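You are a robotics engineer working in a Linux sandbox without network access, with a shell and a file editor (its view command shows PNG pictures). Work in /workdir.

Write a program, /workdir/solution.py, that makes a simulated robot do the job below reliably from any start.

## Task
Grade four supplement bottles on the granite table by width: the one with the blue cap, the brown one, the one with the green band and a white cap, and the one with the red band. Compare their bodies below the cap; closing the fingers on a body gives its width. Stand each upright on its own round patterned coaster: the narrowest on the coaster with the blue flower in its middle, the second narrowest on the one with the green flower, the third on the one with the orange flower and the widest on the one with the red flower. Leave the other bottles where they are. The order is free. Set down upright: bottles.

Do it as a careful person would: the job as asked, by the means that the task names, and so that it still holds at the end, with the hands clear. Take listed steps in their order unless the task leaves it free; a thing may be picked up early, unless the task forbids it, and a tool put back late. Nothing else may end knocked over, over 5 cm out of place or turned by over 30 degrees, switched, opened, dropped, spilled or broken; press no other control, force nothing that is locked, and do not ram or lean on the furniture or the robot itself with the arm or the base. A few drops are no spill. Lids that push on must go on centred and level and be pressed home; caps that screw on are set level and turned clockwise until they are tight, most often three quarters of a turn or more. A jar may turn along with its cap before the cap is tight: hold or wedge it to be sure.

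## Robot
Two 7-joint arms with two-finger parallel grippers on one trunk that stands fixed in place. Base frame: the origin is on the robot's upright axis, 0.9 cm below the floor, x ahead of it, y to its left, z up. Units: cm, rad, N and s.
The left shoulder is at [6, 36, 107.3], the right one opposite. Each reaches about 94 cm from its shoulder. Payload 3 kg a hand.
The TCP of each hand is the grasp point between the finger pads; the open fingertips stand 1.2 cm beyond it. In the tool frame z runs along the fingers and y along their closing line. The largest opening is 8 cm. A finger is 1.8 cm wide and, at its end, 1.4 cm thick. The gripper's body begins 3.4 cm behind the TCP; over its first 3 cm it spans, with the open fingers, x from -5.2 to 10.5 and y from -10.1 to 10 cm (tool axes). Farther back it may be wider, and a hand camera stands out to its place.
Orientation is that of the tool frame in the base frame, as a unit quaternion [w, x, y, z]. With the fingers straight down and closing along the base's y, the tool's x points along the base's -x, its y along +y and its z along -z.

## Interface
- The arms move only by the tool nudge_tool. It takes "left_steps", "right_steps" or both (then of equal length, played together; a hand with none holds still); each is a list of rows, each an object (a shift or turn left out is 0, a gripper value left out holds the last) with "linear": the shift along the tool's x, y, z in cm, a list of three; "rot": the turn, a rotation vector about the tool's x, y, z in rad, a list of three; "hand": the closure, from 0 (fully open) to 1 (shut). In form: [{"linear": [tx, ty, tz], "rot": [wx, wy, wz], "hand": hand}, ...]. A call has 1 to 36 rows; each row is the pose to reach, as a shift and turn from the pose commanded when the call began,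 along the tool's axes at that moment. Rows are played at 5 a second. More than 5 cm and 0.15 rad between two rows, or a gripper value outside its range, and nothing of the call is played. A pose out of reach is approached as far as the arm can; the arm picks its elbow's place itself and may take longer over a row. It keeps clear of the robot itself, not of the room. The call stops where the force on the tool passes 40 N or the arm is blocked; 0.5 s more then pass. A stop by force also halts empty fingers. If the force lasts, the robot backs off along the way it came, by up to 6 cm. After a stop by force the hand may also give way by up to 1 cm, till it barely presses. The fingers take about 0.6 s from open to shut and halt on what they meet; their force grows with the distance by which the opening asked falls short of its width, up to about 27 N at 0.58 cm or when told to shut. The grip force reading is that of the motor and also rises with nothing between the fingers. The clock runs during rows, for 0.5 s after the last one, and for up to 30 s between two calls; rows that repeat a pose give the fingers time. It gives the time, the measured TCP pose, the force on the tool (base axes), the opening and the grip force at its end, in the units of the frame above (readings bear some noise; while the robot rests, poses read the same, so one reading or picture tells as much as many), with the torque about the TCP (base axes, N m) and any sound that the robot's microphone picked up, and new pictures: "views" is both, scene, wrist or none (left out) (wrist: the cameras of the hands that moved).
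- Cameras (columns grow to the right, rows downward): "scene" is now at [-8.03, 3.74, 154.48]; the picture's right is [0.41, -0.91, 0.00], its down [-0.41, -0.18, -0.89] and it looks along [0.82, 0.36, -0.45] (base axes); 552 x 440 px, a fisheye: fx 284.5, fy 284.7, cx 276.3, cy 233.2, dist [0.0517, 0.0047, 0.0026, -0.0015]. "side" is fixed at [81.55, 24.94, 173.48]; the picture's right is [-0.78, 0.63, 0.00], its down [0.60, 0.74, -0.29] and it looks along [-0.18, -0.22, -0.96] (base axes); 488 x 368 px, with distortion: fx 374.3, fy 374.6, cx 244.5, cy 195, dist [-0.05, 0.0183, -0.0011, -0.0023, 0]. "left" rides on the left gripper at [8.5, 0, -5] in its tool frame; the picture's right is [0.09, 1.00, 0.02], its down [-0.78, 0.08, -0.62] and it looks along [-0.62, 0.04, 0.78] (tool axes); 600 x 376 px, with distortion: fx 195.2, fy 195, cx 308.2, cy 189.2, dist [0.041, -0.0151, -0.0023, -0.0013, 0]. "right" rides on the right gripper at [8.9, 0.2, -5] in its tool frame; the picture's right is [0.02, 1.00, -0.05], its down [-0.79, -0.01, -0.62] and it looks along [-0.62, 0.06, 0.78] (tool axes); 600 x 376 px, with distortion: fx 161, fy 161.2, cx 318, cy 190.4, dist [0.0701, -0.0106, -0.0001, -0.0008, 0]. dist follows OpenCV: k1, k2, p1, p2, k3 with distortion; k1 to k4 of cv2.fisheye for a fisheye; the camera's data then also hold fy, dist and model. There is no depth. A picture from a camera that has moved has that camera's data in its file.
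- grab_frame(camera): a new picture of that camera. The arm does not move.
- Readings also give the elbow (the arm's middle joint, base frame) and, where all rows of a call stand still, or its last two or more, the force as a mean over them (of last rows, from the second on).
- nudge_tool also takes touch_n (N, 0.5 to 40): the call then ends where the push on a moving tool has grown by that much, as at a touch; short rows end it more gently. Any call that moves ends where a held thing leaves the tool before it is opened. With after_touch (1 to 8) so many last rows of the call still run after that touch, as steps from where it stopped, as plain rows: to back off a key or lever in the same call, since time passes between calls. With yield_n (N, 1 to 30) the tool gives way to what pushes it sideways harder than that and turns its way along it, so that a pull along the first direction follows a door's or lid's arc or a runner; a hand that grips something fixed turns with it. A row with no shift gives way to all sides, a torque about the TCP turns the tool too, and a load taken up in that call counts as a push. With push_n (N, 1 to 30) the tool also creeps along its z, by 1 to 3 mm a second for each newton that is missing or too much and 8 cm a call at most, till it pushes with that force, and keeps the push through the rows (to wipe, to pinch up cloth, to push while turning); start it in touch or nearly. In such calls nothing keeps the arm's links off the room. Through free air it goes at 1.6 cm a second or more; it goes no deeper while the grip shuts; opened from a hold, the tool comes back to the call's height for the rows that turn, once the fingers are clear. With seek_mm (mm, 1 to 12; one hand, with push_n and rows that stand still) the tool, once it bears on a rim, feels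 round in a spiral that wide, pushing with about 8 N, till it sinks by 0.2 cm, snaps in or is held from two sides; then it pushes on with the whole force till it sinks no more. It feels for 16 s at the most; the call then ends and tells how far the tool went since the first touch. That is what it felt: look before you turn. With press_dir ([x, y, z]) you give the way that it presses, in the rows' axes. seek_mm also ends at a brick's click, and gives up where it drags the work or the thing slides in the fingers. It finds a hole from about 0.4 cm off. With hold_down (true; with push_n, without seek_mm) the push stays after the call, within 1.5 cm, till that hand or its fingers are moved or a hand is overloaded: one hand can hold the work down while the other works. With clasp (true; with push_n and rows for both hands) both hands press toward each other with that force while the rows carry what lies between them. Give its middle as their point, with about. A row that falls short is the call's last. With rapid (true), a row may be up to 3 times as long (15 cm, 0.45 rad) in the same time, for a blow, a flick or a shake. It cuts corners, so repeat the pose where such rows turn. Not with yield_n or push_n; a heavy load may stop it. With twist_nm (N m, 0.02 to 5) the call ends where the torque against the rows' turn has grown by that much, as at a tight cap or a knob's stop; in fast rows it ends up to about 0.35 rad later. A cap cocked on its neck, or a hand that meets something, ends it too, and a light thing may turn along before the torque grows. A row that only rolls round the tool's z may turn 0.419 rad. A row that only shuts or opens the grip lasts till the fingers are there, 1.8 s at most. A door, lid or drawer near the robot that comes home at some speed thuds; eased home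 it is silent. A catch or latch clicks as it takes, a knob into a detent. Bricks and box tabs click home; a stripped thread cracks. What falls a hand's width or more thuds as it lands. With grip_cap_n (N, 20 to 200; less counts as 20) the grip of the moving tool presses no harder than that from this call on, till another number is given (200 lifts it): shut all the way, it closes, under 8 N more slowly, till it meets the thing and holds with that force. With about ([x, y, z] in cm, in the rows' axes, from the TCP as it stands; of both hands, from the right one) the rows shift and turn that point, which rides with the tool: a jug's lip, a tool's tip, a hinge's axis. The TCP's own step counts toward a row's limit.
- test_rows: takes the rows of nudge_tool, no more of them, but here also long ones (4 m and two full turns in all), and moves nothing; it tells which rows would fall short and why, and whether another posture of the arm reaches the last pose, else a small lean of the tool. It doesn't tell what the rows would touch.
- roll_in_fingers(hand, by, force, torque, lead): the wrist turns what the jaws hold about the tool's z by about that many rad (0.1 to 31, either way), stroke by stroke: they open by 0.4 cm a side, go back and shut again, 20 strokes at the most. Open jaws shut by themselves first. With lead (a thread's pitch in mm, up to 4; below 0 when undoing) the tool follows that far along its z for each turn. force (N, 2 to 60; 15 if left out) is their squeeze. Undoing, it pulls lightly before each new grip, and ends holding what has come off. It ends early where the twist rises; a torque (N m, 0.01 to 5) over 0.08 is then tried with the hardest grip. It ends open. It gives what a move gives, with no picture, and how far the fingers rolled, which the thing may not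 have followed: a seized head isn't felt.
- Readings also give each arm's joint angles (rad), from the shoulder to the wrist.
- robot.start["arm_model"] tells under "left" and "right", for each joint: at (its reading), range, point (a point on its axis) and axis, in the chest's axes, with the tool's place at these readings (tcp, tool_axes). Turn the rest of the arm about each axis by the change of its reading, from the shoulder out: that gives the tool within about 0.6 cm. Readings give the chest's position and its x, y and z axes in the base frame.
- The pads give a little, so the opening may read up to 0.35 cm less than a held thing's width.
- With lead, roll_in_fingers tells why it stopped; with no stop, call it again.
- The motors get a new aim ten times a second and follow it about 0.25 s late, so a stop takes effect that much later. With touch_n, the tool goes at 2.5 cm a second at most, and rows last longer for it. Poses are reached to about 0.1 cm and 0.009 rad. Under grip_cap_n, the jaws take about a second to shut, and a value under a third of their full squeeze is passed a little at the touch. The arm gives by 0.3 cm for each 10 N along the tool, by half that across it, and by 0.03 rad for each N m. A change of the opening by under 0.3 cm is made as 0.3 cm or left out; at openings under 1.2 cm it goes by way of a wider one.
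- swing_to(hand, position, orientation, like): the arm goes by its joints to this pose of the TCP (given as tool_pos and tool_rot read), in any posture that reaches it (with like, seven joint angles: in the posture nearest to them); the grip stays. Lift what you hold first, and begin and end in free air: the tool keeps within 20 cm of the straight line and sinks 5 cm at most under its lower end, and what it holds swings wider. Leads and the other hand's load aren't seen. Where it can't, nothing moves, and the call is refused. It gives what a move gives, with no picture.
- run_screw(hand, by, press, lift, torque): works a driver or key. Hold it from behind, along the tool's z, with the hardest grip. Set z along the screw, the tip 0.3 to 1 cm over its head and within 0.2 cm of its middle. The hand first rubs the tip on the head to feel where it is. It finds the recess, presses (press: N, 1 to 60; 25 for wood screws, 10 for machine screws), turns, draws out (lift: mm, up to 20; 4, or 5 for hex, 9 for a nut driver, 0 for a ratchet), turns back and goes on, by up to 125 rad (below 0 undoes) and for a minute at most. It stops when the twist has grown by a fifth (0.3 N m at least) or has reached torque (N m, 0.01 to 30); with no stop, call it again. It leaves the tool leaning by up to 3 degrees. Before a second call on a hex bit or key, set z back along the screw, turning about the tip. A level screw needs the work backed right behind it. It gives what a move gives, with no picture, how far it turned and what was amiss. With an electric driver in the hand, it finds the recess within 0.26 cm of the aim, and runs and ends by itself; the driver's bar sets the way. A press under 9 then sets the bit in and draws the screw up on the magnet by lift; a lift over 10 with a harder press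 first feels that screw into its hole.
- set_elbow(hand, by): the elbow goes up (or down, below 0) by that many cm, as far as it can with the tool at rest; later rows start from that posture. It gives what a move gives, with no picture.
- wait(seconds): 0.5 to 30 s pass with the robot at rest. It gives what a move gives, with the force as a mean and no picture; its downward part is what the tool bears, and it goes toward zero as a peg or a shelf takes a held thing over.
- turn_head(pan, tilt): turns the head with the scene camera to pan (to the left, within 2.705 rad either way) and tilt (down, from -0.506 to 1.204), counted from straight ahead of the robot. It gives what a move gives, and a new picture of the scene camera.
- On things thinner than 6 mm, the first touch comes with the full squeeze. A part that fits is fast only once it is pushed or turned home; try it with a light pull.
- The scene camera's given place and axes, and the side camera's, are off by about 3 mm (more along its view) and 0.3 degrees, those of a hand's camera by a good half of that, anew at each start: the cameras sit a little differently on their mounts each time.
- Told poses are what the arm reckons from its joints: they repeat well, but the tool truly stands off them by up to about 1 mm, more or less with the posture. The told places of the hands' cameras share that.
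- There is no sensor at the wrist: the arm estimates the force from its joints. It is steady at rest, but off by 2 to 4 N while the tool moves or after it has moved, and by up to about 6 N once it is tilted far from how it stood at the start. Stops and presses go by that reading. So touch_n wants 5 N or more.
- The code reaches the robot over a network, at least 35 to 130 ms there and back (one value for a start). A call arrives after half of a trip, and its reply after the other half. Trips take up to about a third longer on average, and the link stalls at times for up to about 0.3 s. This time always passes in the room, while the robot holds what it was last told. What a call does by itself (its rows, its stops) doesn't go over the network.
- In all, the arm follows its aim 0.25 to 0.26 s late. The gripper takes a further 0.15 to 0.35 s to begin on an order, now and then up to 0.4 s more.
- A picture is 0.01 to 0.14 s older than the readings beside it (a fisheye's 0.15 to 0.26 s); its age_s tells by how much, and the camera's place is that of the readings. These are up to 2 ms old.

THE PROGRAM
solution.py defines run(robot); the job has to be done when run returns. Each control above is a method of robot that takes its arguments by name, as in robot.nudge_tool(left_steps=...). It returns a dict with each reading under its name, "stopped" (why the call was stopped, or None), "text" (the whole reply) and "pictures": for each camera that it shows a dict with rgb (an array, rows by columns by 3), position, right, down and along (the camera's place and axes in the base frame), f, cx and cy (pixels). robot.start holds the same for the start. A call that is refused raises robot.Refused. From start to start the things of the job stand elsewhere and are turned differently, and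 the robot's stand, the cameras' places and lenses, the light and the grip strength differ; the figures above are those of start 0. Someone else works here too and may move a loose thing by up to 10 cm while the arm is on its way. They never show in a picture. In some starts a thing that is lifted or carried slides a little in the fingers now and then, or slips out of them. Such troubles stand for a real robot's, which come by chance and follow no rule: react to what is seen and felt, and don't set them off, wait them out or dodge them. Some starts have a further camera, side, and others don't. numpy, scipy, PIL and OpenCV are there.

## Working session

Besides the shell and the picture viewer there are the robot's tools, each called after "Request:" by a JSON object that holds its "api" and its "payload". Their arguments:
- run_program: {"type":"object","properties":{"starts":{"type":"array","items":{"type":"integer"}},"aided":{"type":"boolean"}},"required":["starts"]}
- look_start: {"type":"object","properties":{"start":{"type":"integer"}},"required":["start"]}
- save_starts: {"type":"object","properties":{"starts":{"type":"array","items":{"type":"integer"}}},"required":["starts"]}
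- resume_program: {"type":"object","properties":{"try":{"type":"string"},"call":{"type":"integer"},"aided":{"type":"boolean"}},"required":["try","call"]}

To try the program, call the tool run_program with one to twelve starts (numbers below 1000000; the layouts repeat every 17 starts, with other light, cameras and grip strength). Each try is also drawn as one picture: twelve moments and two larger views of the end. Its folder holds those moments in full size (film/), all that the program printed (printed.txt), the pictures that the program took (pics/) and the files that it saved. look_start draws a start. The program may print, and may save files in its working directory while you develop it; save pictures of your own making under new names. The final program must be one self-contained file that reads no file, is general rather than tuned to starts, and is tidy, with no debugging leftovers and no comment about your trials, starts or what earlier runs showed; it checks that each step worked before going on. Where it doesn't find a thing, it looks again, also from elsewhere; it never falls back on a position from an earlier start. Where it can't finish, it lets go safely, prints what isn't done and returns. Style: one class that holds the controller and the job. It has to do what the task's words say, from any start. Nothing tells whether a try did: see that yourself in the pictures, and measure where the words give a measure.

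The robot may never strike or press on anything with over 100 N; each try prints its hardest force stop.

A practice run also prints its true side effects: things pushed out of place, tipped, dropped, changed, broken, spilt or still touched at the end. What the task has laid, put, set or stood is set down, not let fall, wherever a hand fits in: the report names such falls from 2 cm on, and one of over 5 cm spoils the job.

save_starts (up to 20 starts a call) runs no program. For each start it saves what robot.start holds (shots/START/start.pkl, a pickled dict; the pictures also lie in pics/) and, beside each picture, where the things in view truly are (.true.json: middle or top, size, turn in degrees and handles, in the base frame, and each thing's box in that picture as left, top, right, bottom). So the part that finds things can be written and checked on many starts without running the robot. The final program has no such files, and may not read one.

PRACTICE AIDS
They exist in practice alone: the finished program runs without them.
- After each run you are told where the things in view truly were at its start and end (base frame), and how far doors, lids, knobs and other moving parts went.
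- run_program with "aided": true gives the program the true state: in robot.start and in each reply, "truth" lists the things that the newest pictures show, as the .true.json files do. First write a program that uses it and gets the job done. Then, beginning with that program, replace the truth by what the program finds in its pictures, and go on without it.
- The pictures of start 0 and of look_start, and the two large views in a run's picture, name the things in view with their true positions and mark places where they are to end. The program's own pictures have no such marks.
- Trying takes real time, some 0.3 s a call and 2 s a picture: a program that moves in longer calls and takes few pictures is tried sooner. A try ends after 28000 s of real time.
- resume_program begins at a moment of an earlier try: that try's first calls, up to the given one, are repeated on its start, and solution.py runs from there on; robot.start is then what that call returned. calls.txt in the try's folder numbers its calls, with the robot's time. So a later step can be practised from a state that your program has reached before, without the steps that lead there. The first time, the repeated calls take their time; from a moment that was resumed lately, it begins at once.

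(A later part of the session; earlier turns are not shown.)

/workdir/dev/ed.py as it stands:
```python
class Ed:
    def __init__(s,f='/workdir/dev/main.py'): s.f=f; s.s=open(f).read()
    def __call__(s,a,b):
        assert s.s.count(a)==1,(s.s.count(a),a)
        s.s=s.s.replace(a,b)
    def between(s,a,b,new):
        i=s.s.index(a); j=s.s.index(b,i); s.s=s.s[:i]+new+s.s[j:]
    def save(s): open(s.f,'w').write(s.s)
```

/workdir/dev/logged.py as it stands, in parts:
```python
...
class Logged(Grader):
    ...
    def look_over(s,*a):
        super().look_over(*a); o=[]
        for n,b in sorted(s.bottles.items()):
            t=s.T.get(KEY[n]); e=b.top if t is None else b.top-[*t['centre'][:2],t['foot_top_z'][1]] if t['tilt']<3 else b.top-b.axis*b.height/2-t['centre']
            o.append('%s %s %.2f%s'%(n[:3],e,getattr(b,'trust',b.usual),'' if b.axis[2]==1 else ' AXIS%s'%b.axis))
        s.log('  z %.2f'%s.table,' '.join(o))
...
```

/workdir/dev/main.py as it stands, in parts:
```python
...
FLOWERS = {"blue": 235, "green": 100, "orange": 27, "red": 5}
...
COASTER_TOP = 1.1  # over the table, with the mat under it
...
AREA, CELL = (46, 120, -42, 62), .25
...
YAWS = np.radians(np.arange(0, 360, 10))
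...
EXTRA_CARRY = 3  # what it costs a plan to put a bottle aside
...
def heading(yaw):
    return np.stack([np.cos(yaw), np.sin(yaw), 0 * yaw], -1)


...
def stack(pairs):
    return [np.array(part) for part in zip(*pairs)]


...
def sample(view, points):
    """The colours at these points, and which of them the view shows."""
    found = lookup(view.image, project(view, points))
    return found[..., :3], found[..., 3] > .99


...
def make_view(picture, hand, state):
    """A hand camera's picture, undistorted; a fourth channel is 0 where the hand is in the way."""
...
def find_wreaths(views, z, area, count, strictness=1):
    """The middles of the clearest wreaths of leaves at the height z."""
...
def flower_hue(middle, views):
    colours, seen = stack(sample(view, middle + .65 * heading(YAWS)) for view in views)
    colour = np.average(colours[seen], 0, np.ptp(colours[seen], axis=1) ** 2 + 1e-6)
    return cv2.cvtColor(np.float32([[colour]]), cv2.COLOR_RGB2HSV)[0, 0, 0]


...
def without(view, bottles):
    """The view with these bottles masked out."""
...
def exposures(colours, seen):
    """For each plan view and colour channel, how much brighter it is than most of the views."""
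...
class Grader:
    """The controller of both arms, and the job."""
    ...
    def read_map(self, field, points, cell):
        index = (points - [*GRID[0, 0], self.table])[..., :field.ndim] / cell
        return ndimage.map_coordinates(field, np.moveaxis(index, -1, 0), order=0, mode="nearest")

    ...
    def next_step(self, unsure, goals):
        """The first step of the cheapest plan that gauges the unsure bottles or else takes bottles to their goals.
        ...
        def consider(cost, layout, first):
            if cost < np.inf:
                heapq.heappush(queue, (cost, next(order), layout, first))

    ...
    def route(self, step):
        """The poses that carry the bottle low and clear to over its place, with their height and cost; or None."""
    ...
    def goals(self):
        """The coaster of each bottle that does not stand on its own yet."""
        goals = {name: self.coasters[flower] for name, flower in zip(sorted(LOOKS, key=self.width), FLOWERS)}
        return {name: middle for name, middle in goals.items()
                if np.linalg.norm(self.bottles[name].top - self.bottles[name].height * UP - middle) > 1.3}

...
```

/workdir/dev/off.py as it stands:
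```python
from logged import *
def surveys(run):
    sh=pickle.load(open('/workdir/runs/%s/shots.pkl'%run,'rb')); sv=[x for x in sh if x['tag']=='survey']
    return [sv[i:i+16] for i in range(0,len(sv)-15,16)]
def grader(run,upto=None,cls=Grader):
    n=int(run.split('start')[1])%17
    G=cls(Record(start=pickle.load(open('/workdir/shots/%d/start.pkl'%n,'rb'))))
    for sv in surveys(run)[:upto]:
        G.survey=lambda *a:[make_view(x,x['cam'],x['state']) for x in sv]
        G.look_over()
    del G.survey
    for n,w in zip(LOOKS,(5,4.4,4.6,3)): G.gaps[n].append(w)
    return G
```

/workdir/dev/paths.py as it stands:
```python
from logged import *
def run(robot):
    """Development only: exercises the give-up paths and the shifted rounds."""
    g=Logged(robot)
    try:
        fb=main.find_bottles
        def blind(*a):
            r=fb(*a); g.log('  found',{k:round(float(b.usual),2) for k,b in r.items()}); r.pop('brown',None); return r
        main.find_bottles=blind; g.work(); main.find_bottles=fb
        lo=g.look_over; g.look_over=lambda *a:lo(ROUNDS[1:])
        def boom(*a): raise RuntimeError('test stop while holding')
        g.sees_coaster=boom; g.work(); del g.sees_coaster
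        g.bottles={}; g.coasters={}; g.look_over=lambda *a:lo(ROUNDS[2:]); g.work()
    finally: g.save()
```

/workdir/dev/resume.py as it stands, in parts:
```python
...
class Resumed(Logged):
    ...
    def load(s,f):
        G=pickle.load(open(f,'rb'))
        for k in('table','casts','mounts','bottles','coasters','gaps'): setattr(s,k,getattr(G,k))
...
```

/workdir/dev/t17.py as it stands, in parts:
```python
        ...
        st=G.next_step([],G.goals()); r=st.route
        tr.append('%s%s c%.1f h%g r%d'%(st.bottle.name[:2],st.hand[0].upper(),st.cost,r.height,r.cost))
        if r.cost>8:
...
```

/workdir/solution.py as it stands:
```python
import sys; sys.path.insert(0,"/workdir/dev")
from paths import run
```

Request:
{"api": "run_program", "payload": {"starts": [138,142,147,151], "aided": true}}

```text
start 138: the program ran to its end; ended at 605 s after 352 calls; force stops 0; side effects: none; picture: runs/014_start138/film.png
truly, at the start (base frame, cm): biotin bottle middle [69.6, 19.4, 80.8], turned -56.0 degrees; tile coaster middle [66.2, 40.9, 77.6], turned 174.0 degrees; fish oil bottle middle [64.8, 11.3, 81.6], turned 156.0 degrees; tile coaster middle [78.6, 42.3, 77.6], turned 33.0 degrees; magnesium bottle middle [64.1, 24.6, 81.5], turned -121.0 degrees; tile coaster middle [73.1, 2.0, 77.6], turned -64.0 degrees; zinc bottle middle [76.4, 10.8, 82.8], turned -146.0 degrees; tile coaster middle [85.6, 1.1, 77.6], turned 125.0 degrees; laminated placemat middle [72.4, 59.4, 77.0], turned -88.0 degrees; paper napkin middle [74.9, 58.9, 77.2], its own corners [[79.9, 69.8, 77.2], [64.0, 63.9, 77.2], [70.0, 47.9, 77.2], [85.9, 53.9, 77.2]], 100% lying open
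truly, at the end (base frame, cm): biotin bottle middle [85.6, 1.0, 81.9], turned 152.0 degrees; tile coaster middle [66.3, 40.8, 77.6], turned 174.0 degrees; fish oil bottle middle [78.6, 42.5, 82.7], turned 174.0 degrees; tile coaster middle [78.6, 42.3, 77.6], turned 33.0 degrees; magnesium bottle middle [73.2, 2.0, 82.6], turned -121.0 degrees; tile coaster middle [73.1, 2.0, 77.6], turned -64.0 degrees; zinc bottle middle [66.4, 40.8, 83.5], turned -77.0 degrees; tile coaster middle [85.7, 1.1, 77.6], turned 125.0 degrees; lozenge box middle [86.5, 31.3, 79.0], turned 144.0 degrees; laminated placemat middle [88.9, -0.6, 77.0], turned -11.0 degrees; calcium bottle middle [92.7, 43.8, 83.1], turned 178.0 degrees; vitamin c bottle middle [100.3, 34.4, 83.1], turned -139.0 degrees
Not done: cannot find the brown bottle. Bottles not seen on their coasters: blue-cap, brown, green-band, red-band.
Not done: test stop while holding. Bottles not seen on their coasters: red-band, brown, green-band, blue-cap.
The red-band bottle, 3.00 cm in the fingers, stands on the blue flower.
The brown bottle, 4.37 cm in the fingers, stands on the green flower.
The green-band bottle, 4.59 cm in the fingers, stands on the orange flower.
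The blue-cap bottle, 4.94 cm in the fingers, stands on the red flower.

start 142: the program ran to its end; ended at 469 s after 278 calls; force stops 0; side effects: biotin bottle tipped; biotin bottle on the floor; picture: runs/014_start142/film.png
truly, at the start (base frame, cm): biotin bottle middle [70.1, 1.3, 80.3], turned -111.0 degrees; tile coaster middle [73.6, 25.4, 77.0], turned -52.0 degrees; fish oil bottle middle [84.2, 6.7, 81.1], turned -5.0 degrees; tile coaster middle [85.8, 23.4, 77.0], turned 3.0 degrees; magnesium bottle middle [69.5, 9.1, 81.0], turned -142.0 degrees; tile coaster middle [78.5, -22.5, 77.0], turned 132.0 degrees; zinc bottle middle [88.0, -9.1, 82.3], turned 110.0 degrees; tile coaster middle [92.8, -20.6, 77.0], turned -45.0 degrees; laminated placemat middle [83.0, 42.0, 76.5], turned -93.0 degrees; paper napkin middle [85.5, 41.3, 76.7], its own corners [[91.4, 51.8, 76.7], [75.0, 47.3, 76.7], [79.5, 30.9, 76.7], [95.9, 35.4, 76.7]], 100% lying open; lozenge box middle [94.9, 10.6, 81.1], turned 158.0 degrees; laminated placemat middle [95.5, -20.9, 76.5], turned 2.0 degrees; calcium bottle middle [100.8, 24.2, 82.5], turned -139.0 degrees
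truly, at the end (base frame, cm): biotin bottle middle [30.6, 35.7, 1.9], turned -55.0 degrees; tile coaster middle [73.6, 25.4, 77.0], turned -52.0 degrees; fish oil bottle middle [85.8, 23.4, 82.1], turned 5.0 degrees; tile coaster middle [85.8, 23.4, 77.0], turned 3.0 degrees; magnesium bottle middle [69.4, 9.1, 81.0], turned -142.0 degrees; tile coaster middle [78.5, -22.5, 77.0], turned 132.0 degrees; zinc bottle middle [73.6, 25.4, 83.0], turned 150.0 degrees; tile coaster middle [92.8, -20.6, 77.0], turned -45.0 degrees; lozenge box middle [94.9, 10.6, 81.1], turned 158.0 degrees; laminated placemat middle [83.0, 42.0, 76.5], turned -93.0 degrees; paper napkin middle [85.5, 41.3, 76.7], its own corners [[91.4, 51.8, 76.7], [75.0, 47.3, 76.7], [79.5, 30.9, 76.7], [95.9, 35.4, 76.7]], 100% lying open; laminated placemat middle [95.5, -20.9, 76.5], turned 2.0 degrees; calcium bottle middle [100.8, 24.2, 82.5], turned -139.0 degrees
Not done: cannot find the brown bottle. Bottles not seen on their coasters: blue-cap, brown, green-band, red-band.
Not done: test stop while holding. Bottles not seen on their coasters: red-band, brown, green-band, blue-cap.
Not done: cannot find the red-band bottle. Bottles not seen on their coasters: red-band, green-band.

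start 147: the program ran to its end; ended at 486 s after 306 calls; force stops 0; side effects: none; picture: runs/014_start147/film.png
truly, at the start (base frame, cm): biotin bottle middle [66.3, 14.8, 80.6], turned -152.0 degrees; tile coaster middle [66.7, 30.4, 77.4], turned 135.0 degrees; fish oil bottle middle [62.3, -1.7, 81.4], turned 88.0 degrees; tile coaster middle [78.4, 30.4, 77.4], turned -172.0 degrees; magnesium bottle middle [75.5, 8.1, 81.3], turned -24.0 degrees; tile coaster middle [72.1, -15.0, 77.4], turned -88.0 degrees; zinc bottle middle [83.1, -1.0, 82.6], turned -111.0 degrees; tile coaster middle [83.5, -12.8, 77.4], turned -160.0 degrees; laminated placemat middle [73.5, 47.5, 76.8], turned -89.0 degrees; paper napkin middle [76.0, 46.9, 77.0], its own corners [[81.3, 57.7, 77.0], [65.2, 52.2, 77.0], [70.7, 36.1, 77.0], [86.8, 41.6, 77.0]], 100% lying open; lozenge box middle [88.0, 19.9, 81.2], turned -169.0 degrees; laminated placemat middle [88.8, -13.3, 76.8], turned 2.0 degrees; calcium bottle middle [94.4, 31.1, 82.9], turned 167.0 degrees
truly, at the end (base frame, cm): biotin bottle middle [66.7, 30.4, 81.7], turned -142.0 degrees; tile coaster middle [66.7, 30.4, 77.4], turned 135.0 degrees; fish oil bottle middle [72.2, -15.0, 82.5], turned 78.0 degrees; tile coaster middle [78.5, 30.4, 77.4], turned -172.0 degrees; magnesium bottle middle [78.6, 30.4, 82.4], turned -7.0 degrees; tile coaster middle [72.2, -15.0, 77.3], turned -88.0 degrees; zinc bottle middle [83.6, -12.7, 83.3], turned -122.0 degrees; tile coaster middle [83.6, -12.8, 77.3], turned -160.0 degrees; lozenge box middle [88.0, 19.9, 81.2], turned -169.0 degrees; laminated placemat middle [88.8, -13.3, 76.8], turned 2.0 degrees; calcium bottle middle [94.4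, 31.1, 82.9], turned 167.0 degrees; vitamin c bottle middle [97.4, 22.3, 82.9], turned -164.0 degrees; laminated placemat middle [73.5, 47.5, 76.8], turned -89.0 degrees; paper napkin middle [76.0, 46.9, 77.0], its own corners [[81.3, 57.7, 77.0], [65.2, 52.2, 77.0], [70.7, 36.1, 77.0], [86.8, 41.6, 77.0]], 100% lying open; toy duck middle [92.2, 43.6, 79.9], turned 126.0 degrees
Not done: cannot find the brown bottle. Bottles not seen on their coasters: blue-cap, brown, green-band, red-band.
Not done: test stop while holding. Bottles not seen on their coasters: red-band, brown, green-band, blue-cap.
The red-band bottle, 3.02 cm in the fingers, stands on the blue flower.
The brown bottle, 4.41 cm in the fingers, stands on the green flower.
The green-band bottle, 4.59 cm in the fingers, stands on the orange flower.
The blue-cap bottle, 4.98 cm in the fingers, stands on the red flower.

start 151: the program ran to its end; ended at 556 s after 332 calls; force stops 0; side effects: none; picture: runs/014_start151/film.png
truly, at the start (base frame, cm): biotin bottle middle [61.6, 14.2, 79.5], turned 155.0 degrees; tile coaster middle [66.3, 28.8, 76.2], turned 127.0 degrees; fish oil bottle middle [59.9, 0.8, 80.3], turned 176.0 degrees; tile coaster middle [78.5, 26.2, 76.2], turned -156.0 degrees; magnesium bottle middle [75.0, 13.0, 80.2], turned -171.0 degrees; tile coaster middle [73.1, -14.7, 76.2], turned -101.0 degrees; zinc bottle middle [76.0, -3.9, 81.5], turned 140.0 degrees; tile coaster middle [83.6, -14.2, 76.2], turned 5.0 degrees; laminated placemat middle [88.5, -14.1, 75.7], turned -6.0 degrees; laminated placemat middle [75.4, 45.2, 75.7], turned -93.0 degrees; paper napkin middle [77.8, 44.4, 75.9], its own corners [[83.9, 54.8, 75.9], [67.4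, 50.5, 75.9], [71.8, 34.0, 75.9], [88.2, 38.4, 75.9]], 100% lying open
truly, at the end (base frame, cm): biotin bottle middle [83.5, -14.1, 80.6], turned 126.0 degrees; tile coaster middle [66.3, 28.8, 76.2], turned 127.0 degrees; fish oil bottle middle [78.7, 26.3, 81.3], turned -165.0 degrees; tile coaster middle [78.5, 26.2, 76.2], turned -156.0 degrees; magnesium bottle middle [72.9, -14.8, 81.3], turned 155.0 degrees; tile coaster middle [73.1, -14.6, 76.2], turned -101.0 degrees; zinc bottle middle [66.3, 28.8, 82.2], turned 180.0 degrees; tile coaster middle [83.6, -14.2, 76.2], turned 5.0 degrees; lozenge box middle [89.1, 14.0, 80.2], turned -157.0 degrees; laminated placemat middle [88.5, -14.1, 75.7], turned -6.0 degrees; laminated placemat middle [75.4, 45.2, 75.7], turned -93.0 degrees; paper napkin middle [77.8, 44.4, 75.9], its own corners [[83.9, 54.9, 75.9], [67.4, 50.5, 75.9], [71.8, 34.0, 75.9], [88.3, 38.4, 75.9]], 100% lying open; vitamin c bottle middle [98.3, 19.2, 81.7], turned -143.0 degrees; calcium bottle middle [96.5, 31.6, 81.7], turned 149.0 degrees
Not done: cannot find the brown bottle. Bottles not seen on their coasters: blue-cap, brown, green-band, red-band.
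Not done: test stop while holding. Bottles not seen on their coasters: red-band, brown, green-band, blue-cap.
The red-band bottle, 3.00 cm in the fingers, stands on the blue flower.
The brown bottle, 4.39 cm in the fingers, stands on the green flower.
The green-band bottle, 4.56 cm in the fingers, stands on the orange flower.
The blue-cap bottle, 4.97 cm in the fingers, stands on the red flower.
```

```bash
cd /workdir && cp dev/main_v2.py solution.py && cut -c1-220 runs/014_start142/log.txt; for s in 138 147 151; do echo == $s; grep -vE "touch|gauge" runs/014_start$s/log.txt | cut -c1-200; done; ls runs/014_start142 runs/014_start142/film; ls runs/014_start142/pics | tail -30
```

```text
0 t0 survey (0, 0)
25 t24   found {'blue-cap': 0.23, 'brown': 0.2, 'green-band': 0.2, 'red-band': 0.12}
25 t24 survey (-3, 7)
50 t65   found {'green-band': 0.19, 'blue-cap': 0.23, 'brown': 0.18, 'red-band': 0.12}
50 t65 survey (3, -7)
75 t107   found {'blue-cap': 0.25, 'brown': 0.2, 'green-band': 0.2, 'red-band': 0.15}
77 t121 survey (-3, 7)
102 t150   z 76.34 blu [ 0.01 -0.01  0.13] 0.23 bro [-0.07 -0.04  0.21] 0.19 gre [-0.04 -0.03  0.12] 0.19 red [-0.04  0.05  0.11] 0.12
113 t184 ok   bro l tilt0.40 c0.7 gauge 1.68/0.1 1.54/0.0 g4.35 1.53/0.0
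124 t202 ok   gre l tilt0.00 c0.8 gauge 1.26/0.1 1.12/0.1 g4.58 1.29/0.1
136 t222 ok   blu r tilt0.40 c0.6 gauge 1.34/0.0 1.32/0.0 g4.93 1.35/0.0
147 t240 ok   red r tilt0.20 c1.5 gauge 1.44/0.1 1.28/0.3 g2.98 1.40/0.1
163 t267   touch carry:blue-cap right [0.08 0.02 2.73] [1.0, 0.9, 0.8] 4.93 
164 t268   touch carry:blue-cap right [0.04 0.02 2.72] [1.7, -0.1, 0.8] 4.93 
166 t272 survey (3, -7)
191 t301   z 76.38 blu [-0.07 -0.    0.1 ] 0.23 bro [-0.05  0.01  0.22] 0.19 gre [-0.01  0.01  0.13] 0.19 red [-0.03  0.07  0.09] 0.14
209 t349   touch carry:brown left [ 0.08 -0.03  1.93] [0.7, 1.3, -0.8] 4.35 
210 t350   touch carry:brown left [0.09 0.1  1.93] [0.0, 1.2, -0.5] 4.35 
213 t354 ok   bro l tilt0.40 c0.7 to[86. 23.] 1.65/0.1 1.47/0.1 g4.35 h3.7 g4.35 coaster g4.35 down[ 0.08  0.09 -0.07] g4.35 1.12/0.1
232 t393   touch carry:blue-cap right [0.03 0.04 0.84] [-0.5, -0.4, 2.0] 4.96 
233 t394   touch carry:blue-cap right [-0.04  0.05  0.87] [-1.0, -0.3, 1.8] 4.96 
236 t398 ok   blu r tilt0.75 c1.5 to[74. 25.] 1.81/0.1 1.91/0.1 g4.96 h3.7 g4.96 coaster g4.96 down[ 0.02  0.1  -1.13] g4.96 1.07/0.4
247 t422 STOP carry:red-band stopped in row 9 (right hand): the held thing left the tool; the commanded pose is now the measured one
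247 t422   touch carry:red-band right [1.48 5.97 0.04] [-0.1, -1.4, -0.5] 0.0 
250 t427 FAIL red r tilt0.60 c1.5 to[ 93. -21.] 1.39/0.2 1.58/0.2 g2.98 h3.7 g2.98 g0.00 down[-24.87   9.5    2.61] g0.00
250 t427 survey (3, -7)
278 t469 real 1447
== 138
0 t0 survey (0, 0)
25 t25   found {'blue-cap': 0.26, 'brown': 0.2, 'green-band': 0.18, 'red-band': 0.16}
25 t25 survey (-3, 7)
50 t69   found {'blue-cap': 0.26, 'brown': 0.2, 'green-band': 0.18, 'red-band': 0.15}
50 t69 survey (3, -7)
75 t114   found {'blue-cap': 0.25, 'brown': 0.19, 'green-band': 0.17, 'red-band': 0.16}
77 t129 survey (-3, 7)
102 t158   z 76.83 blu [-0.03 -0.05  0.08] 0.26 bro [-0.06  0.01  0.09] 0.20 gre [-0.08 -0.02  0.15] 0.18 red [-0.12  0.03  0.13] 0.15
167 t291 survey (3, -7)
192 t320   z 76.82 blu [-0.01 -0.04  0.1 ] 0.25 bro [-0.06  0.05  0.11] 0.19 gre [-0.02  0.09  0.16] 0.17 red [-0.06  0.02  0.1 ] 0.16
214 t381 ok   blu l tilt0.40 c1.1 to[66. 41.] 1.40/0.0 1.46/0.0 g4.94 h3.7 g4.83 coaster g3.94 down[ 0.07 -0.08  0.88] g3.94 0.61/0.7
237 t423 ok   bro l tilt0.00 c1.2 to[79. 42.] 1.63/0.0 1.53/0.1 g4.37 h5.5 g4.29 coaster g3.54 down[0.06 0.04 2.14] g3.54 1.52/0.2
258 t463 ok   red l tilt0.60 c1.2 to[86.  1.] 2.06/0.2 2.26/0.2 g3.00 h3.7 g2.92 coaster g2.92 down[0.04 0.01 0.24] g2.92 1.66/0.1
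278 t498 ok   gre l tilt0.00 c0.2 to[73.  2.] 1.56/0.1 1.66/0.1 g4.59 h3.7 g4.48 coaster g4.48 down[ 0.05 -0.01  0.06] g4.48 1.56/0.0
278 t498 survey (3, -7)
304 t530   z 76.82 blu [ 0.06 -0.01  0.05] 0.64 bro [0.02 0.04 0.18] 0.79 gre [-0.08 -0.06  0.19] 1.22 red [-0.09 -0.06  0.15] 1.02
326 t573 ok   blu l tilt0.00 c0.2 to[66. 41.] 1.09/0.0 0.90/0.0 g5.00 h3.7 g4.89 coaster g4.89 down[ 0.08 -0.01 -1.15] g4.89 0.61/0.2
326 t573 survey (3, -7)
352 t605   z 76.82 blu [ 0.01 -0.04  0.05] 0.65 bro [0.04 0.04 0.18] 0.82 gre [-0.08 -0.06  0.2 ] 1.23 red [-0.09 -0.06  0.16] 1.03
352 t605 real 1887
== 147
0 t0 survey (0, 0)
25 t21   found {'blue-cap': 0.26, 'brown': 0.22, 'green-band': 0.21, 'red-band': 0.17}
25 t21 survey (-3, 7)
50 t64   found {'blue-cap': 0.24, 'green-band': 0.21, 'brown': 0.2, 'red-band': 0.17}
50 t64 survey (3, -7)
75 t105   found {'blue-cap': 0.25, 'green-band': 0.2, 'brown': 0.2, 'red-band': 0.15}
77 t119 survey (-3, 7)
102 t149   z 76.66 blu [-0.01 -0.11  0.07] 0.24 bro [-0.07 -0.03  0.09] 0.20 gre [-0.05 -0.01  0.15] 0.21 red [ 0.01 -0.02  0.09] 0.18
166 t267 survey (3, -7)
191 t296   z 76.65 blu [-0.   -0.02  0.09] 0.25 bro [-0.07  0.1   0.1 ] 0.20 gre [-0.03 -0.    0.17] 0.18 red [0.03 0.02 0.08] 0.15
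213 t349 ok   red l tilt0.00 c0.2 to[67. 30.] 1.15/0.3 1.16/0.4 g3.02 h3.7 g2.98 coaster g2.98 down[-0.01 -0.02 -0.09] g2.98 0.99/0.1
235 t388 ok   gre l tilt0.40 c0.7 to[79. 30.] 1.54/0.0 1.33/0.0 g4.58 h3.7 g4.52 coaster g4.52 down[ 0.03 -0.03 -1.12] g4.52 0.95/0.2
258 t424 ok   bro r tilt0.00 c0.1 to[ 72. -15.] 1.54/0.2 1.16/0.2 g4.41 h3.7 g4.35 coaster g4.35 down[ 0.05  0.   -0.05] g4.35 1.15/0.2
280 t456 ok   blu r tilt0.40 c0.6 to[ 84. -13.] 1.49/0.1 1.49/0.1 g4.98 h3.7 g4.90 coaster g4.90 down[ 0.03  0.01 -0.35] g4.90 1.24/0.2
280 t456 survey (3, -7)
306 t486   z 76.65 blu [-0.01 -0.12  0.09] 1.05 bro [-0.03 -0.06  0.17] 1.06 gre [0.08 0.03 0.42] 0.90 red [0.03 0.02 0.28] 0.86
306 t486 real 1540
== 151
0 t0 survey (0, 0)
25 t20   found {'blue-cap': 0.25, 'green-band': 0.17, 'brown': 0.16, 'red-band': 0.12}
25 t20 survey (-3, 7)
50 t62   found {'blue-cap': 0.23, 'green-band': 0.17, 'brown': 0.15, 'red-band': 0.11}
50 t62 survey (3, -7)
75 t106   found {'blue-cap': 0.25, 'brown': 0.17, 'green-band': 0.16, 'red-band': 0.1}
77 t120 survey (-3, 7)
102 t150   z 75.55 blu [-0.    0.03  0.13] 0.23 bro [-0.1   0.04  0.25] 0.15 gre [-0.16  0.05  0.07] 0.16 red [-0.05  0.06  0.06] 0.11
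105 t174 MOVED go:green-band magnesium bottle [75.0, 13.0, 80.2] [70.7, 15.0, 80.3] 2
106 t174 MOVED go:green-band magnesium bottle [70.7, 15.0, 80.3] [69.3, 15.7, 80.2] 0
106 t174 survey (-3, 7)
107 t176 MOVED survey magnesium bottle [69.3, 15.7, 80.2] [66.3, 17.0, 80.2] 0
132 t205   z 75.55 blu [-0.    0.02  0.08] 0.98 bro [-0.07  0.07  0.33] 1.02 gre [-0.03 -0.01  0.25] 1.04 red [-0.06  0.01  0.16] 0.94
196 t326 survey (3, -7)
221 t356   z 75.53 blu [-0.05  0.04  0.11] 0.23 bro [-0.13  0.12  0.17] 0.16 gre [-0.09 -0.02  0.13] 0.17 red [-0.12  0.12  0.12] 0.09
243 t414 ok   blu r tilt0.60 c1.4 to[66. 29.] 1.58/0.0 1.62/0.0 g4.95 h3.7 g4.88 coaster g4.88 down[ 0.01 -0.01 -1.01] g4.88 0.69/0.1
263 t449 ok   gre r tilt0.20 c0.8 to[ 73. -15.] 1.48/0.2 1.29/0.2 g4.56 h3.7 g4.49 coaster g4.49 down[-0.04 -0.    0.02] g4.49 1.43/0.3
285 t488 ok   red r tilt0.20 c0.7 to[ 84. -14.] 2.59/0.2 2.10/0.1 g3.00 h3.7 g2.92 coaster g2.92 down[ 0.04  0.07 -0.03] g2.92 2.50/0.1
306 t525 ok   bro l tilt0.00 c0.2 to[79. 26.] 1.33/0.1 1.18/0.1 g4.41 h3.7 g4.33 coaster g4.33 down[0.06 0.08 0.02] g4.33 1.09/0.1
306 t525 survey (3, -7)
332 t556   z 75.53 blu [-0.05  0.03  0.01] 0.87 bro [0.   0.03 0.24] 1.03 gre [-0.1   0.09  0.26] 1.07 red [-0.12  0.07  0.21] 1.29
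332 t556 real 1748
runs/014_start142:
calls.txt
film
film.png
log.txt
pics
printed.txt
shots.pkl
solution.py
world.pkl

runs/014_start142/film:
00_0s.png
01_19s.png
02_59s.png
03_86s.png
04_104s.png
05_141s.png
06_190s.png
07_222s.png
08_263s.png
09_324s.png
10_402s.png
11_469s.png
289_right.json
289_right.png
291_left.json
291_left.png
292_right.json
292_right.png
294_left.json
294_left.png
295_right.json
295_right.png
297_left.json
297_left.png
298_right.json
298_right.png
301_left.json
301_left.png
302_right.json
302_right.png
304_left.json
304_left.png
305_right.json
305_right.png
307_left.json
307_left.png
308_right.json
308_right.png
310_left.json
310_left.png
311_right.json
311_right.png
```

```bash
cd /workdir && sed -n 238,256p runs/014_start142/calls.txt | cut -c1-260; cd dev; python - <<'EOF'
from off import *
sh=pickle.load(open('/workdir/runs/014_start142/shots.pkl','rb'))
ims=[]
for x in sh[-20:]:
    t=[t for t in x['truth'] if t['name']=='biotin bottle'][0]
    print(x['tag'],x['cam'],x['state']['t'],t['centre'],t['tilt'])
ims=[x['rgb'] for x in sh[-18:-12]]
cv2.imwrite('/tmp/a.png',np.vstack([np.hstack(ims[i:i+2]) for i in range(0,6,2)])[...,::-1])
EOF
grep -h -B1 -A3 "left the tool" /workdir/runs/*/log.txt | cut -c1-220; grep -l "left the tool" /workdir/runs/*/log.txt /workdir/runs/*/calls.txt /workdir/runs/*/printed.txt
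```

```text
238 408.7 s swing_to
239 410.0 s nudge_tool
240 410.1 s grab_frame
241 412.7 s nudge_tool
242 412.8 s grab_frame
243 415.8 s nudge_tool
244 417.6 s nudge_tool
245 418.6 s nudge_tool
246 419.9 s nudge_tool
247 422.1 s nudge_tool
248 423.1 s nudge_tool
249 424.6 s nudge_tool
250 426.6 s nudge_tool
251 427.8 s nudge_tool
252 430.0 s swing_to
253 435.7 s swing_to
254 435.7 s grab_frame
255 435.8 s grab_frame
256 437.4 s nudge_tool
carry:blue-cap right 384.4 [70.1, 1.3, 80.3] 0
carry:blue-cap right 397.8 [70.1, 1.3, 80.3] 0
go:red-band right 410.0 [70.1, 1.3, 80.3] 0
go:red-band right 412.7 [70.1, 1.3, 80.3] 0
survey left 435.7 [30.6, 35.7, 1.9] 90
survey right 435.7 [30.6, 35.7, 1.9] 90
survey left 437.4 [30.6, 35.7, 1.9] 90
survey right 437.4 [30.6, 35.7, 1.9] 90
survey left 441.2 [30.6, 35.7, 1.9] 90
survey right 441.2 [30.6, 35.7, 1.9] 90
survey left 445.3 [30.6, 35.7, 1.9] 90
survey right 445.3 [30.6, 35.7, 1.9] 90
survey left 447.4 [30.6, 35.7, 1.9] 90
survey right 447.4 [30.6, 35.7, 1.9] 90
survey left 450.0 [30.6, 35.7, 1.9] 90
survey right 450.0 [30.6, 35.7, 1.9] 90
survey left 451.7 [30.6, 35.7, 1.9] 90
survey right 451.7 [30.6, 35.7, 1.9] 90
survey left 454.4 [30.6, 35.7, 1.9] 90
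survey right 454.4 [30.6, 35.7, 1.9] 90
281 t531 ok   red l tilt0.00 c0.3 to[67. 23.] h3.7 1.16/0.1 1.12/0.2 g3.00 g2.96 coaster down[0.06 0.   0.6 ] g2.93 1.20/0.1
292 t556 STOP carry:green-band stopped in row 3 (right hand): the held thing left the tool; the commanded pose is now the measured one
292 t556   touch carry:green-band right [ 0.04 -0.01  0.07] [0.4, -0.7, -2.4] 1.67 
294 t560 FAIL gre r tilt0.60 c1.9 to[ 75. -26.] h3.7 1.36/0.0 1.19/0.0 g4.56 g4.48 down[-13.94  21.19  -1.13] g1.67
294 t560 survey (0, 0)
--
236 t398 ok   blu r tilt0.75 c1.5 to[74. 25.] 1.81/0.1 1.91/0.1 g4.96 h3.7 g4.96 coaster g4.96 down[ 0.02  0.1  -1.13] g4.96 1.07/0.4
247 t422 STOP carry:red-band stopped in row 9 (right hand): the held thing left the tool; the commanded pose is now the measured one
247 t422   touch carry:red-band right [1.48 5.97 0.04] [-0.1, -1.4, -0.5] 0.0 
250 t427 FAIL red r tilt0.60 c1.5 to[ 93. -21.] 1.39/0.2 1.58/0.2 g2.98 h3.7 g2.98 g0.00 down[-24.87   9.5    2.61] g0.00
250 t427 survey (3, -7)
/workdir/runs/012_start128/log.txt
/workdir/runs/014_start142/log.txt
/workdir/runs/002_start1/printed.txt
```

View /tmp/a.png

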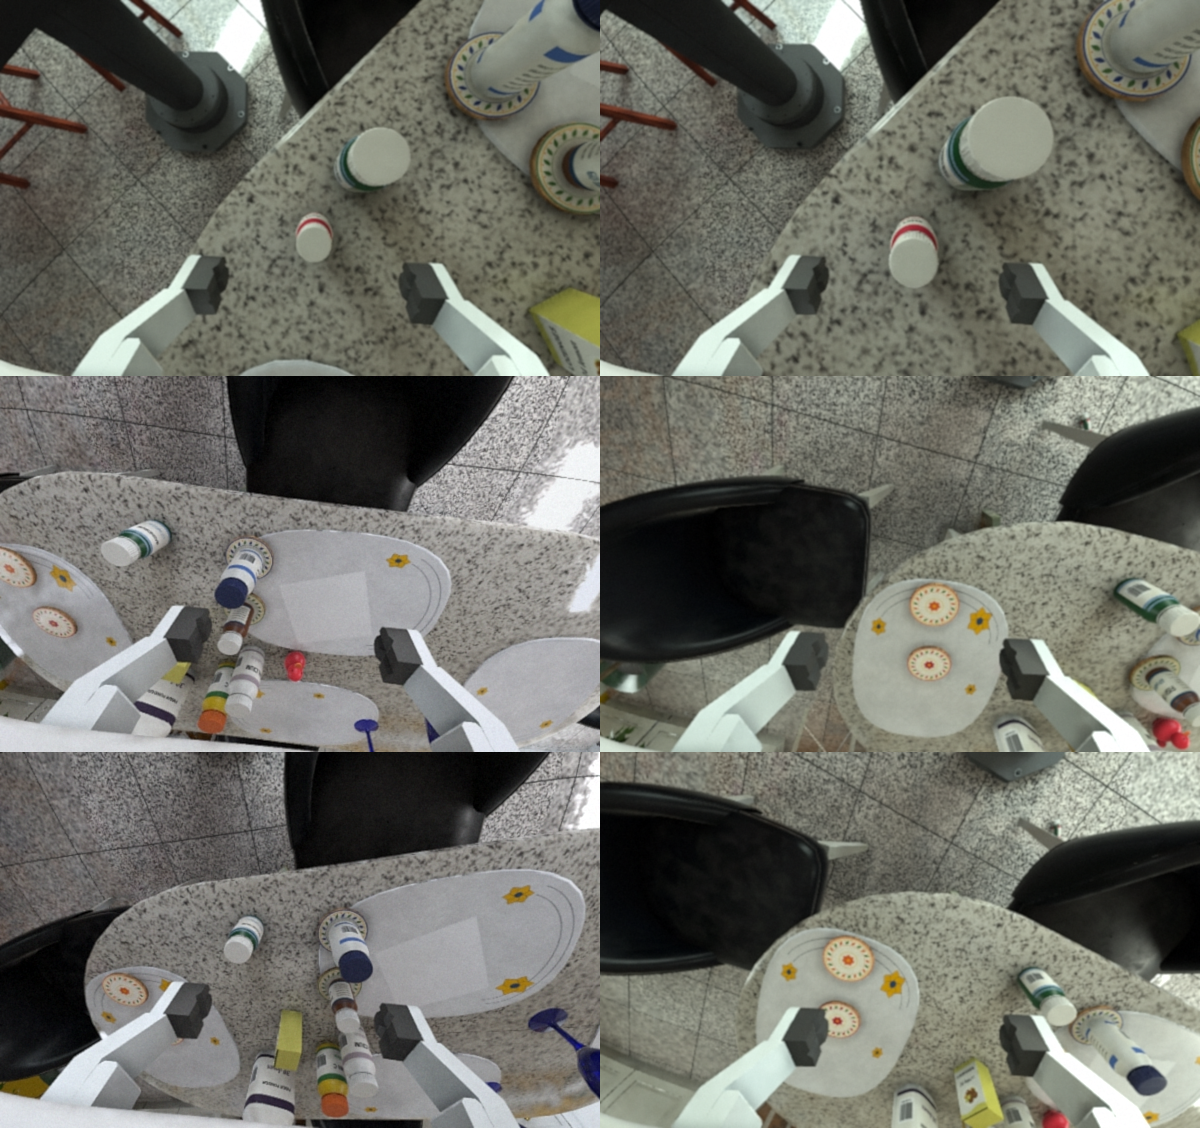

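```bash
cd /workdir/dev && cat > rv.py <<'EOF'
from off import *
def draw(G,st,txt=''):
    r=st.route
    h=(G.clutter==0).sum(2)*.5
    im=cv2.applyColorMap(np.uint8(np.clip(h*14,0,255)),cv2.COLORMAP_JET)[...,::-1].copy(); im[(h==0)]=60; im[(h==0)&(G.top_depth[::2,::2]>0)]=130
    im=cv2.resize(im,None,fx=3,fy=3,interpolation=cv2.INTER_NEAREST)
    px=lambda p:(int((p[1]-AREA[2])*6),int((p[0]-AREA[0])*6))
    for c in G.coasters.values(): cv2.circle(im,px(c),27,(0,0,0),1)
    for b in G.bottles.values():
        cv2.circle(im,px(b.top),int(b.radius*6),(255,255,255),1); cv2.line(im,px(b.top),px(b.top-b.axis*b.height),(255,255,255),1)
    for p,R in r.poses:
        cv2.line(im,px(p+R@[0,10,0]),px(p+R@[0,-10,0]),(255,0,255),1); cv2.line(im,px(p),px(p+R@[11,0,-4]),(255,255,0),1)
    im=im[::-1,::-1][130:,130:550].copy(); cv2.putText(im,txt+' %s%s c%.1f h%g r%d'%(st.bottle.name[:2],st.hand[0].upper(),st.cost,r.height,r.cost),(5,300),0,.5,(255,255,255))
    return im
def show(ims):
    while len(ims)%3: ims.append(ims[0]*0)
    cv2.imwrite('/tmp/a.png',np.vstack([np.hstack(ims[i:i+3]) for i in range(0,len(ims),3)])[...,::-1])
EOF
cat > t18.py <<'EOF'
from rv import *
import os
if not os.path.exists('G/x142.pkl'):
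    G=Grader(Record(start=pickle.load(open('/workdir/shots/%d/start.pkl'%(142%17),'rb'))))
    sv=surveys('014_start142')[4]
    G.survey=lambda *a:[make_view(x,x['cam'],x['state']) for x in sv]; G.look_over(); del G.survey
    for n,w in zip(LOOKS,(5,4.4,4.6,3)): G.gaps[n].append(w)
    pickle.dump(G,open('G/x142.pkl','wb'))
G=pickle.load(open('G/x142.pkl','rb')); ims=[]
while G.goals() and len(ims)<9:
    st=G.next_step([],G.goals()); ims.append(draw(G,st)); print(st.joints); G.bottles[st.bottle.name]=st.to
show(ims)
EOF
time python t18.py
```

```text
[array([ 0.36,  1.05,  0.  ,  1.18, -0.01,  0.51, -3.13]), array([ 0.16,  0.93,  0.  ,  1.38,  0.02,  0.44, -3.17])]
[array([ 0.17,  1.15,  0.  ,  1.02, -0.76,  0.34, -2.16]), array([ 0.74,  1.31,  0.  ,  0.77, -0.08,  0.32, -3.04])]
[array([0.39, 1.1 , 0.  , 1.02, 0.6 , 1.28, 1.01]), array([ 0.18,  1.25,  0.  ,  0.91, -0.26,  0.4 , -2.75])]
[array([ 0.62,  1.06,  0.  ,  1.03,  0.  ,  1.05, -2.87]), array([ 0.18,  0.87,  0.  ,  1.35, -0.  ,  0.92, -2.43])]
real	0m30.627s
user	0m30.762s
sys	0m0.993s
```

View /tmp/a.png

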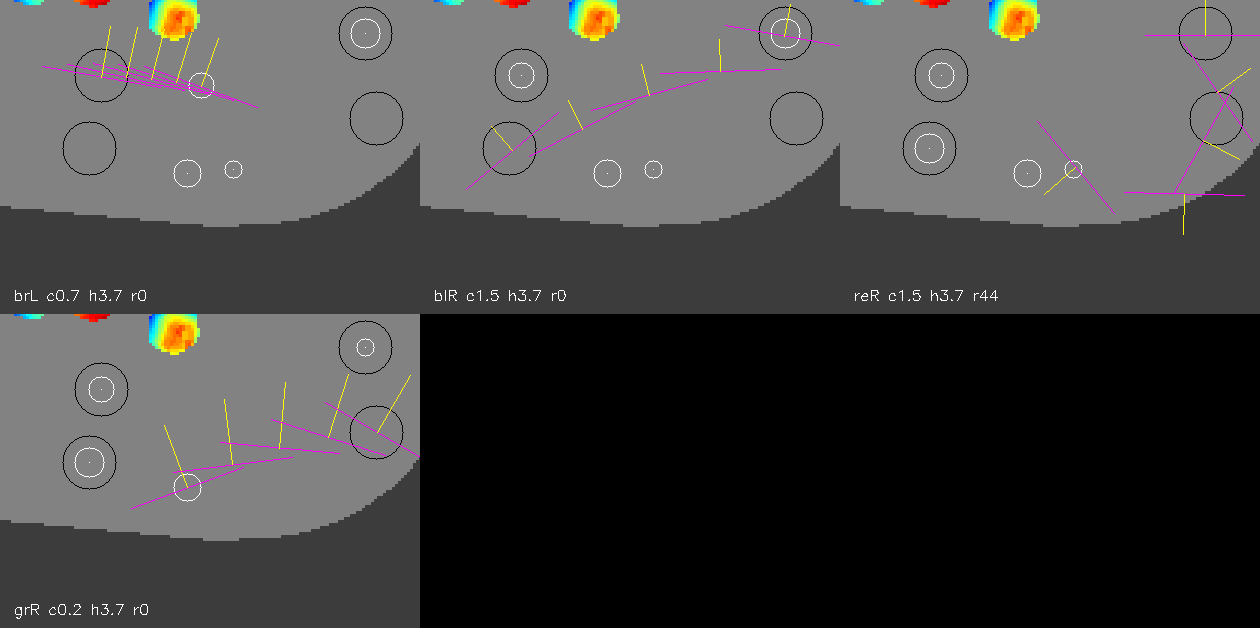

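```bash
cd /workdir/dev && cat > /tmp/e4.py <<'EOF'
import sys; sys.path.insert(0,'/workdir/dev')
from ed import Ed
e=Ed()
e('''        brink = np.maximum(0, 5 - self.read_map(self.top_depth, paths, CELL)).mean(1)
''','''        inland = self.read_map(self.top_depth, paths, CELL)
        brink = np.maximum(0, min(9, *inland[0, [0, -1]]) - inland.min(1))
''')
e('100 * (brink - brink.min())','3 * brink ** 2')
e('consider(cost + min(first.route.cost / 20, EXTRA_CARRY), layout, first)','consider(cost + first.route.cost / 20, layout, first)')
e('extra = EXTRA_CARRY * (site != home.get(name))','extra = EXTRA_CARRY * max(1, len(self.gaps[name])) * (site != home.get(name))')
e('# what it costs a plan to put a bottle aside','# what it costs a plan to put a bottle aside, for each time that it has been handled')
e('''        """The poses that carry the bottle low and clear to over its place, with their height and cost; or None."""''',
'''        """The poses that carry the bottle low, clear and far from the table's edge, with their height and cost."""''')
e.between('def flower_hue(','# ---------------------------------------------------------------- everything else','''def flower_misfit(middle, views, bottles):
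    """How unlike each flower the middle of this coaster is; the same for all where a bottle hides it."""
    colours, seen = stack(sample(without(view, bottles), middle + .65 * heading(YAWS)) for view in views)
    if seen.sum() < len(YAWS):
        return np.zeros(len(FLOWERS))
    colour = np.average(colours[seen], 0, np.ptp(colours[seen], axis=1) ** 2 + 1e-6)
    hue = cv2.cvtColor(np.float32([[colour]]), cv2.COLOR_RGB2HSV)[0, 0, 0]
    return -np.cos(np.radians(hue - np.array(list(FLOWERS.values()))))


def find_coasters(views, table, bottles, known, strictness):
    """The middles of the coasters' tops by flower, if all are seen. Known ones go by place, as bottles hide flowers."""
    middles = find_wreaths(views, table + COASTER_TOP, AREA, len(FLOWERS), strictness)
    if len(middles) < len(FLOWERS):
        return {}
    if known:
        misfit = [[np.linalg.norm(middle - known[flower]) ** .5 for flower in FLOWERS] for middle in middles]
    else:
        misfit = [flower_misfit(middle, views, bottles) for middle in middles]
    return {flower: middles[k] for flower, k in zip(FLOWERS, linear_sum_assignment(np.transpose(misfit))[1])}


''')
i=e.s.index('def without('); j=e.s.index('def exposures(')
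w=e.s[i:j]; e.s=e.s[:i]+e.s[j:]
e('# ---------------------------------------------------------------- the coasters',w+'# ---------------------------------------------------------------- the coasters')
e('find_coasters(views, self.table, self.coasters, strictness)','find_coasters(views, self.table, bottles.values(), self.coasters, strictness)')
e.save()
EOF
python /tmp/e4.py && awk 'length>120' main.py; python t18.py &
cat > t19.py <<'EOF'
from off import *
import glob
for run,k in [a.split(':') for a in sys.argv[1:]]:
    G=Grader(Record(start=pickle.load(open('/workdir/shots/0/start.pkl','rb'))))
    sv=surveys(run)[int(k)]
    G.survey=lambda *a:[make_view(x,x['cam'],x['state']) for x in sv]; G.map_table=lambda v:None
    fm=main.flower_misfit; H={}
    def spy(m,*a):
        r=fm(m,*a); hs=np.radians(list(FLOWERS.values())); c=np.linalg.lstsq(np.c_[np.cos(hs),np.sin(hs)],-r,rcond=None)[0]; H[tuple(m)]=np.degrees(np.arctan2(c[1],c[0])) if r.any() else np.nan; return r
    main.flower_misfit=spy; G.look_over(); main.flower_misfit=fm
    c=G.coasters; ok=c['blue'][0]<c['green'][0] and c['orange'][0]<c['red'][0] and min(c['blue'][1],c['green'][1])>max(c['red'][1],c['orange'][1])
    print(run,k,'OK' if ok else 'WRONG',{f:round(H[tuple(m)],0) for f,m in c.items()},flush=True)
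EOF
python t19.py 014_start138:4 014_start142:4 014_start147:4 014_start151:5 014_start138:1 014_start142:2 014_start147:1 014_start151:2 | sed 's/np.float64//g'; wait
```

```text
[array([ 0.36,  1.05,  0.  ,  1.18, -0.01,  0.51, -3.13]), array([ 0.16,  0.93,  0.  ,  1.38,  0.02,  0.44, -3.17])]
[array([ 0.17,  1.15,  0.  ,  1.02, -0.76,  0.34, -2.16]), array([ 0.74,  1.31,  0.  ,  0.77, -0.08,  0.32, -3.04])]
[array([ 0.62,  1.06,  0.  ,  1.03,  0.  ,  1.05, -1.83]), array([ 0.18,  0.87,  0.  ,  1.35, -0.  ,  0.92, -1.91])]
[array([ 0.67,  1.11,  0.  ,  1.01, -0.59,  1.29, -1.01]), array([ 0.18,  1.25,  0.  ,  0.91, -0.26,  0.4 , -2.75])]
014_start138 4 OK {'blue': (-127.0), 'green': (98.0), 'orange': (22.0), 'red': nan}
014_start142 4 OK {'blue': (-126.0), 'green': (90.0), 'orange': (19.0), 'red': nan}
014_start147 4 OK {'blue': (-125.0), 'green': (102.0), 'orange': nan, 'red': (5.0)}
014_start151 5 OK {'blue': (-123.0), 'green': (97.0), 'orange': (29.0), 'red': nan}
014_start138 1 OK {'blue': (-127.0), 'green': (98.0), 'orange': (22.0), 'red': (5.0)}
014_start142 2 OK {'blue': (-126.0), 'green': (90.0), 'orange': (19.0), 'red': (-0.0)}
014_start147 1 OK {'blue': (-124.0), 'green': (95.0), 'orange': (24.0), 'red': (5.0)}
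014_start151 2 OK {'blue': (-127.0), 'green': (97.0), 'orange': (29.0), 'red': (16.0)}
```

View /tmp/a.png

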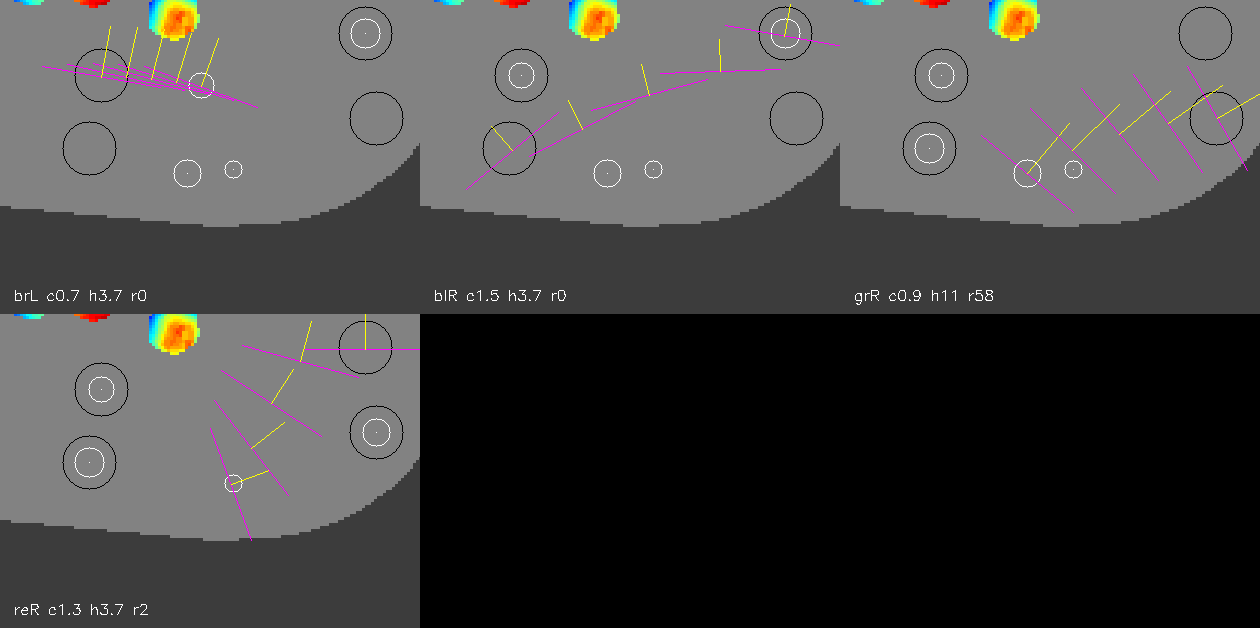

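```bash
cd /workdir/dev && python - <<'EOF'
from ed import Ed
e=Ed(); e('risk = 8 * (height','risk = 12 * (height'); e.save()
e=Ed('/workdir/dev/t16.py')
e("    print(n,k,p","        d=G.read_map(G.top_depth,np.array([q[0] for q in r.poses]),CELL)\n        if d.min()<min(7,d[0]-1,d[-1]-1): tr.append('EDGE%s'%d)\n    print(n,k,p"); e.save()
e=Ed('/workdir/dev/t11.py')
e("            if st.bottle.name==name:","            d=G.read_map(G.top_depth,np.array([q[0] for q in r.poses]),CELL)\n            if d.min()<min(7,d[0]-1,d[-1]-1): tr.append('EDGE%s'%d)\n            if st.bottle.name==name:"); e.save()
EOF
(time python t16.py 4 4 > /tmp/s0.txt & python t16.py 5 4 > /tmp/s1.txt; wait; cat /tmp/s0.txt /tmp/s1.txt | wc -l;  cat /tmp/s0.txt /tmp/s1.txt | grep -E "[hrc][0-9]|NO|\*|EDGE")
```

```text
68
104 1 [71. 24.] blL grLr15 reL brL
108 0 [69.  9.] blR brL reLh5.5r42 grR
112 1 [65.  3.] blR brL grRr18 EDGE[13.51 16.05 12.89  6.93  9.96] reL
118 2 [91. 13.] NOPLAN
111 2 [ 65. -14.] blR brL reL grRr16 EDGE[ 9.1  10.4   8.9   6.6   8.79]
real	4m47.457s
user	4m41.134s
sys	0m4.389s
```

```bash
cd /workdir/dev && (time python t11.py 4 3 > /tmp/s0.txt & python t11.py 5 3 > /tmp/s1.txt; wait; cat /tmp/s0.txt /tmp/s1.txt | wc -l;  cat /tmp/s0.txt /tmp/s1.txt | grep -E "FAIL|h[5812]|EDGE|h.* h.* h" | cut -c1-170)
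```

```text
51
12 gre [63. 17.] yaw102 reL grL t0.60 c2.8 h5.5 [ 1.13 -0.75  0.69]
16 gre [85.  8.] yaw86 FAIL noplan
9 bro [64.  2.] yaw136 blR reL grR brL t1.25 c3.3 h5.5 [0.96 1.27 1.44]
real	5m44.192s
user	5m32.719s
sys	0m5.951s
```

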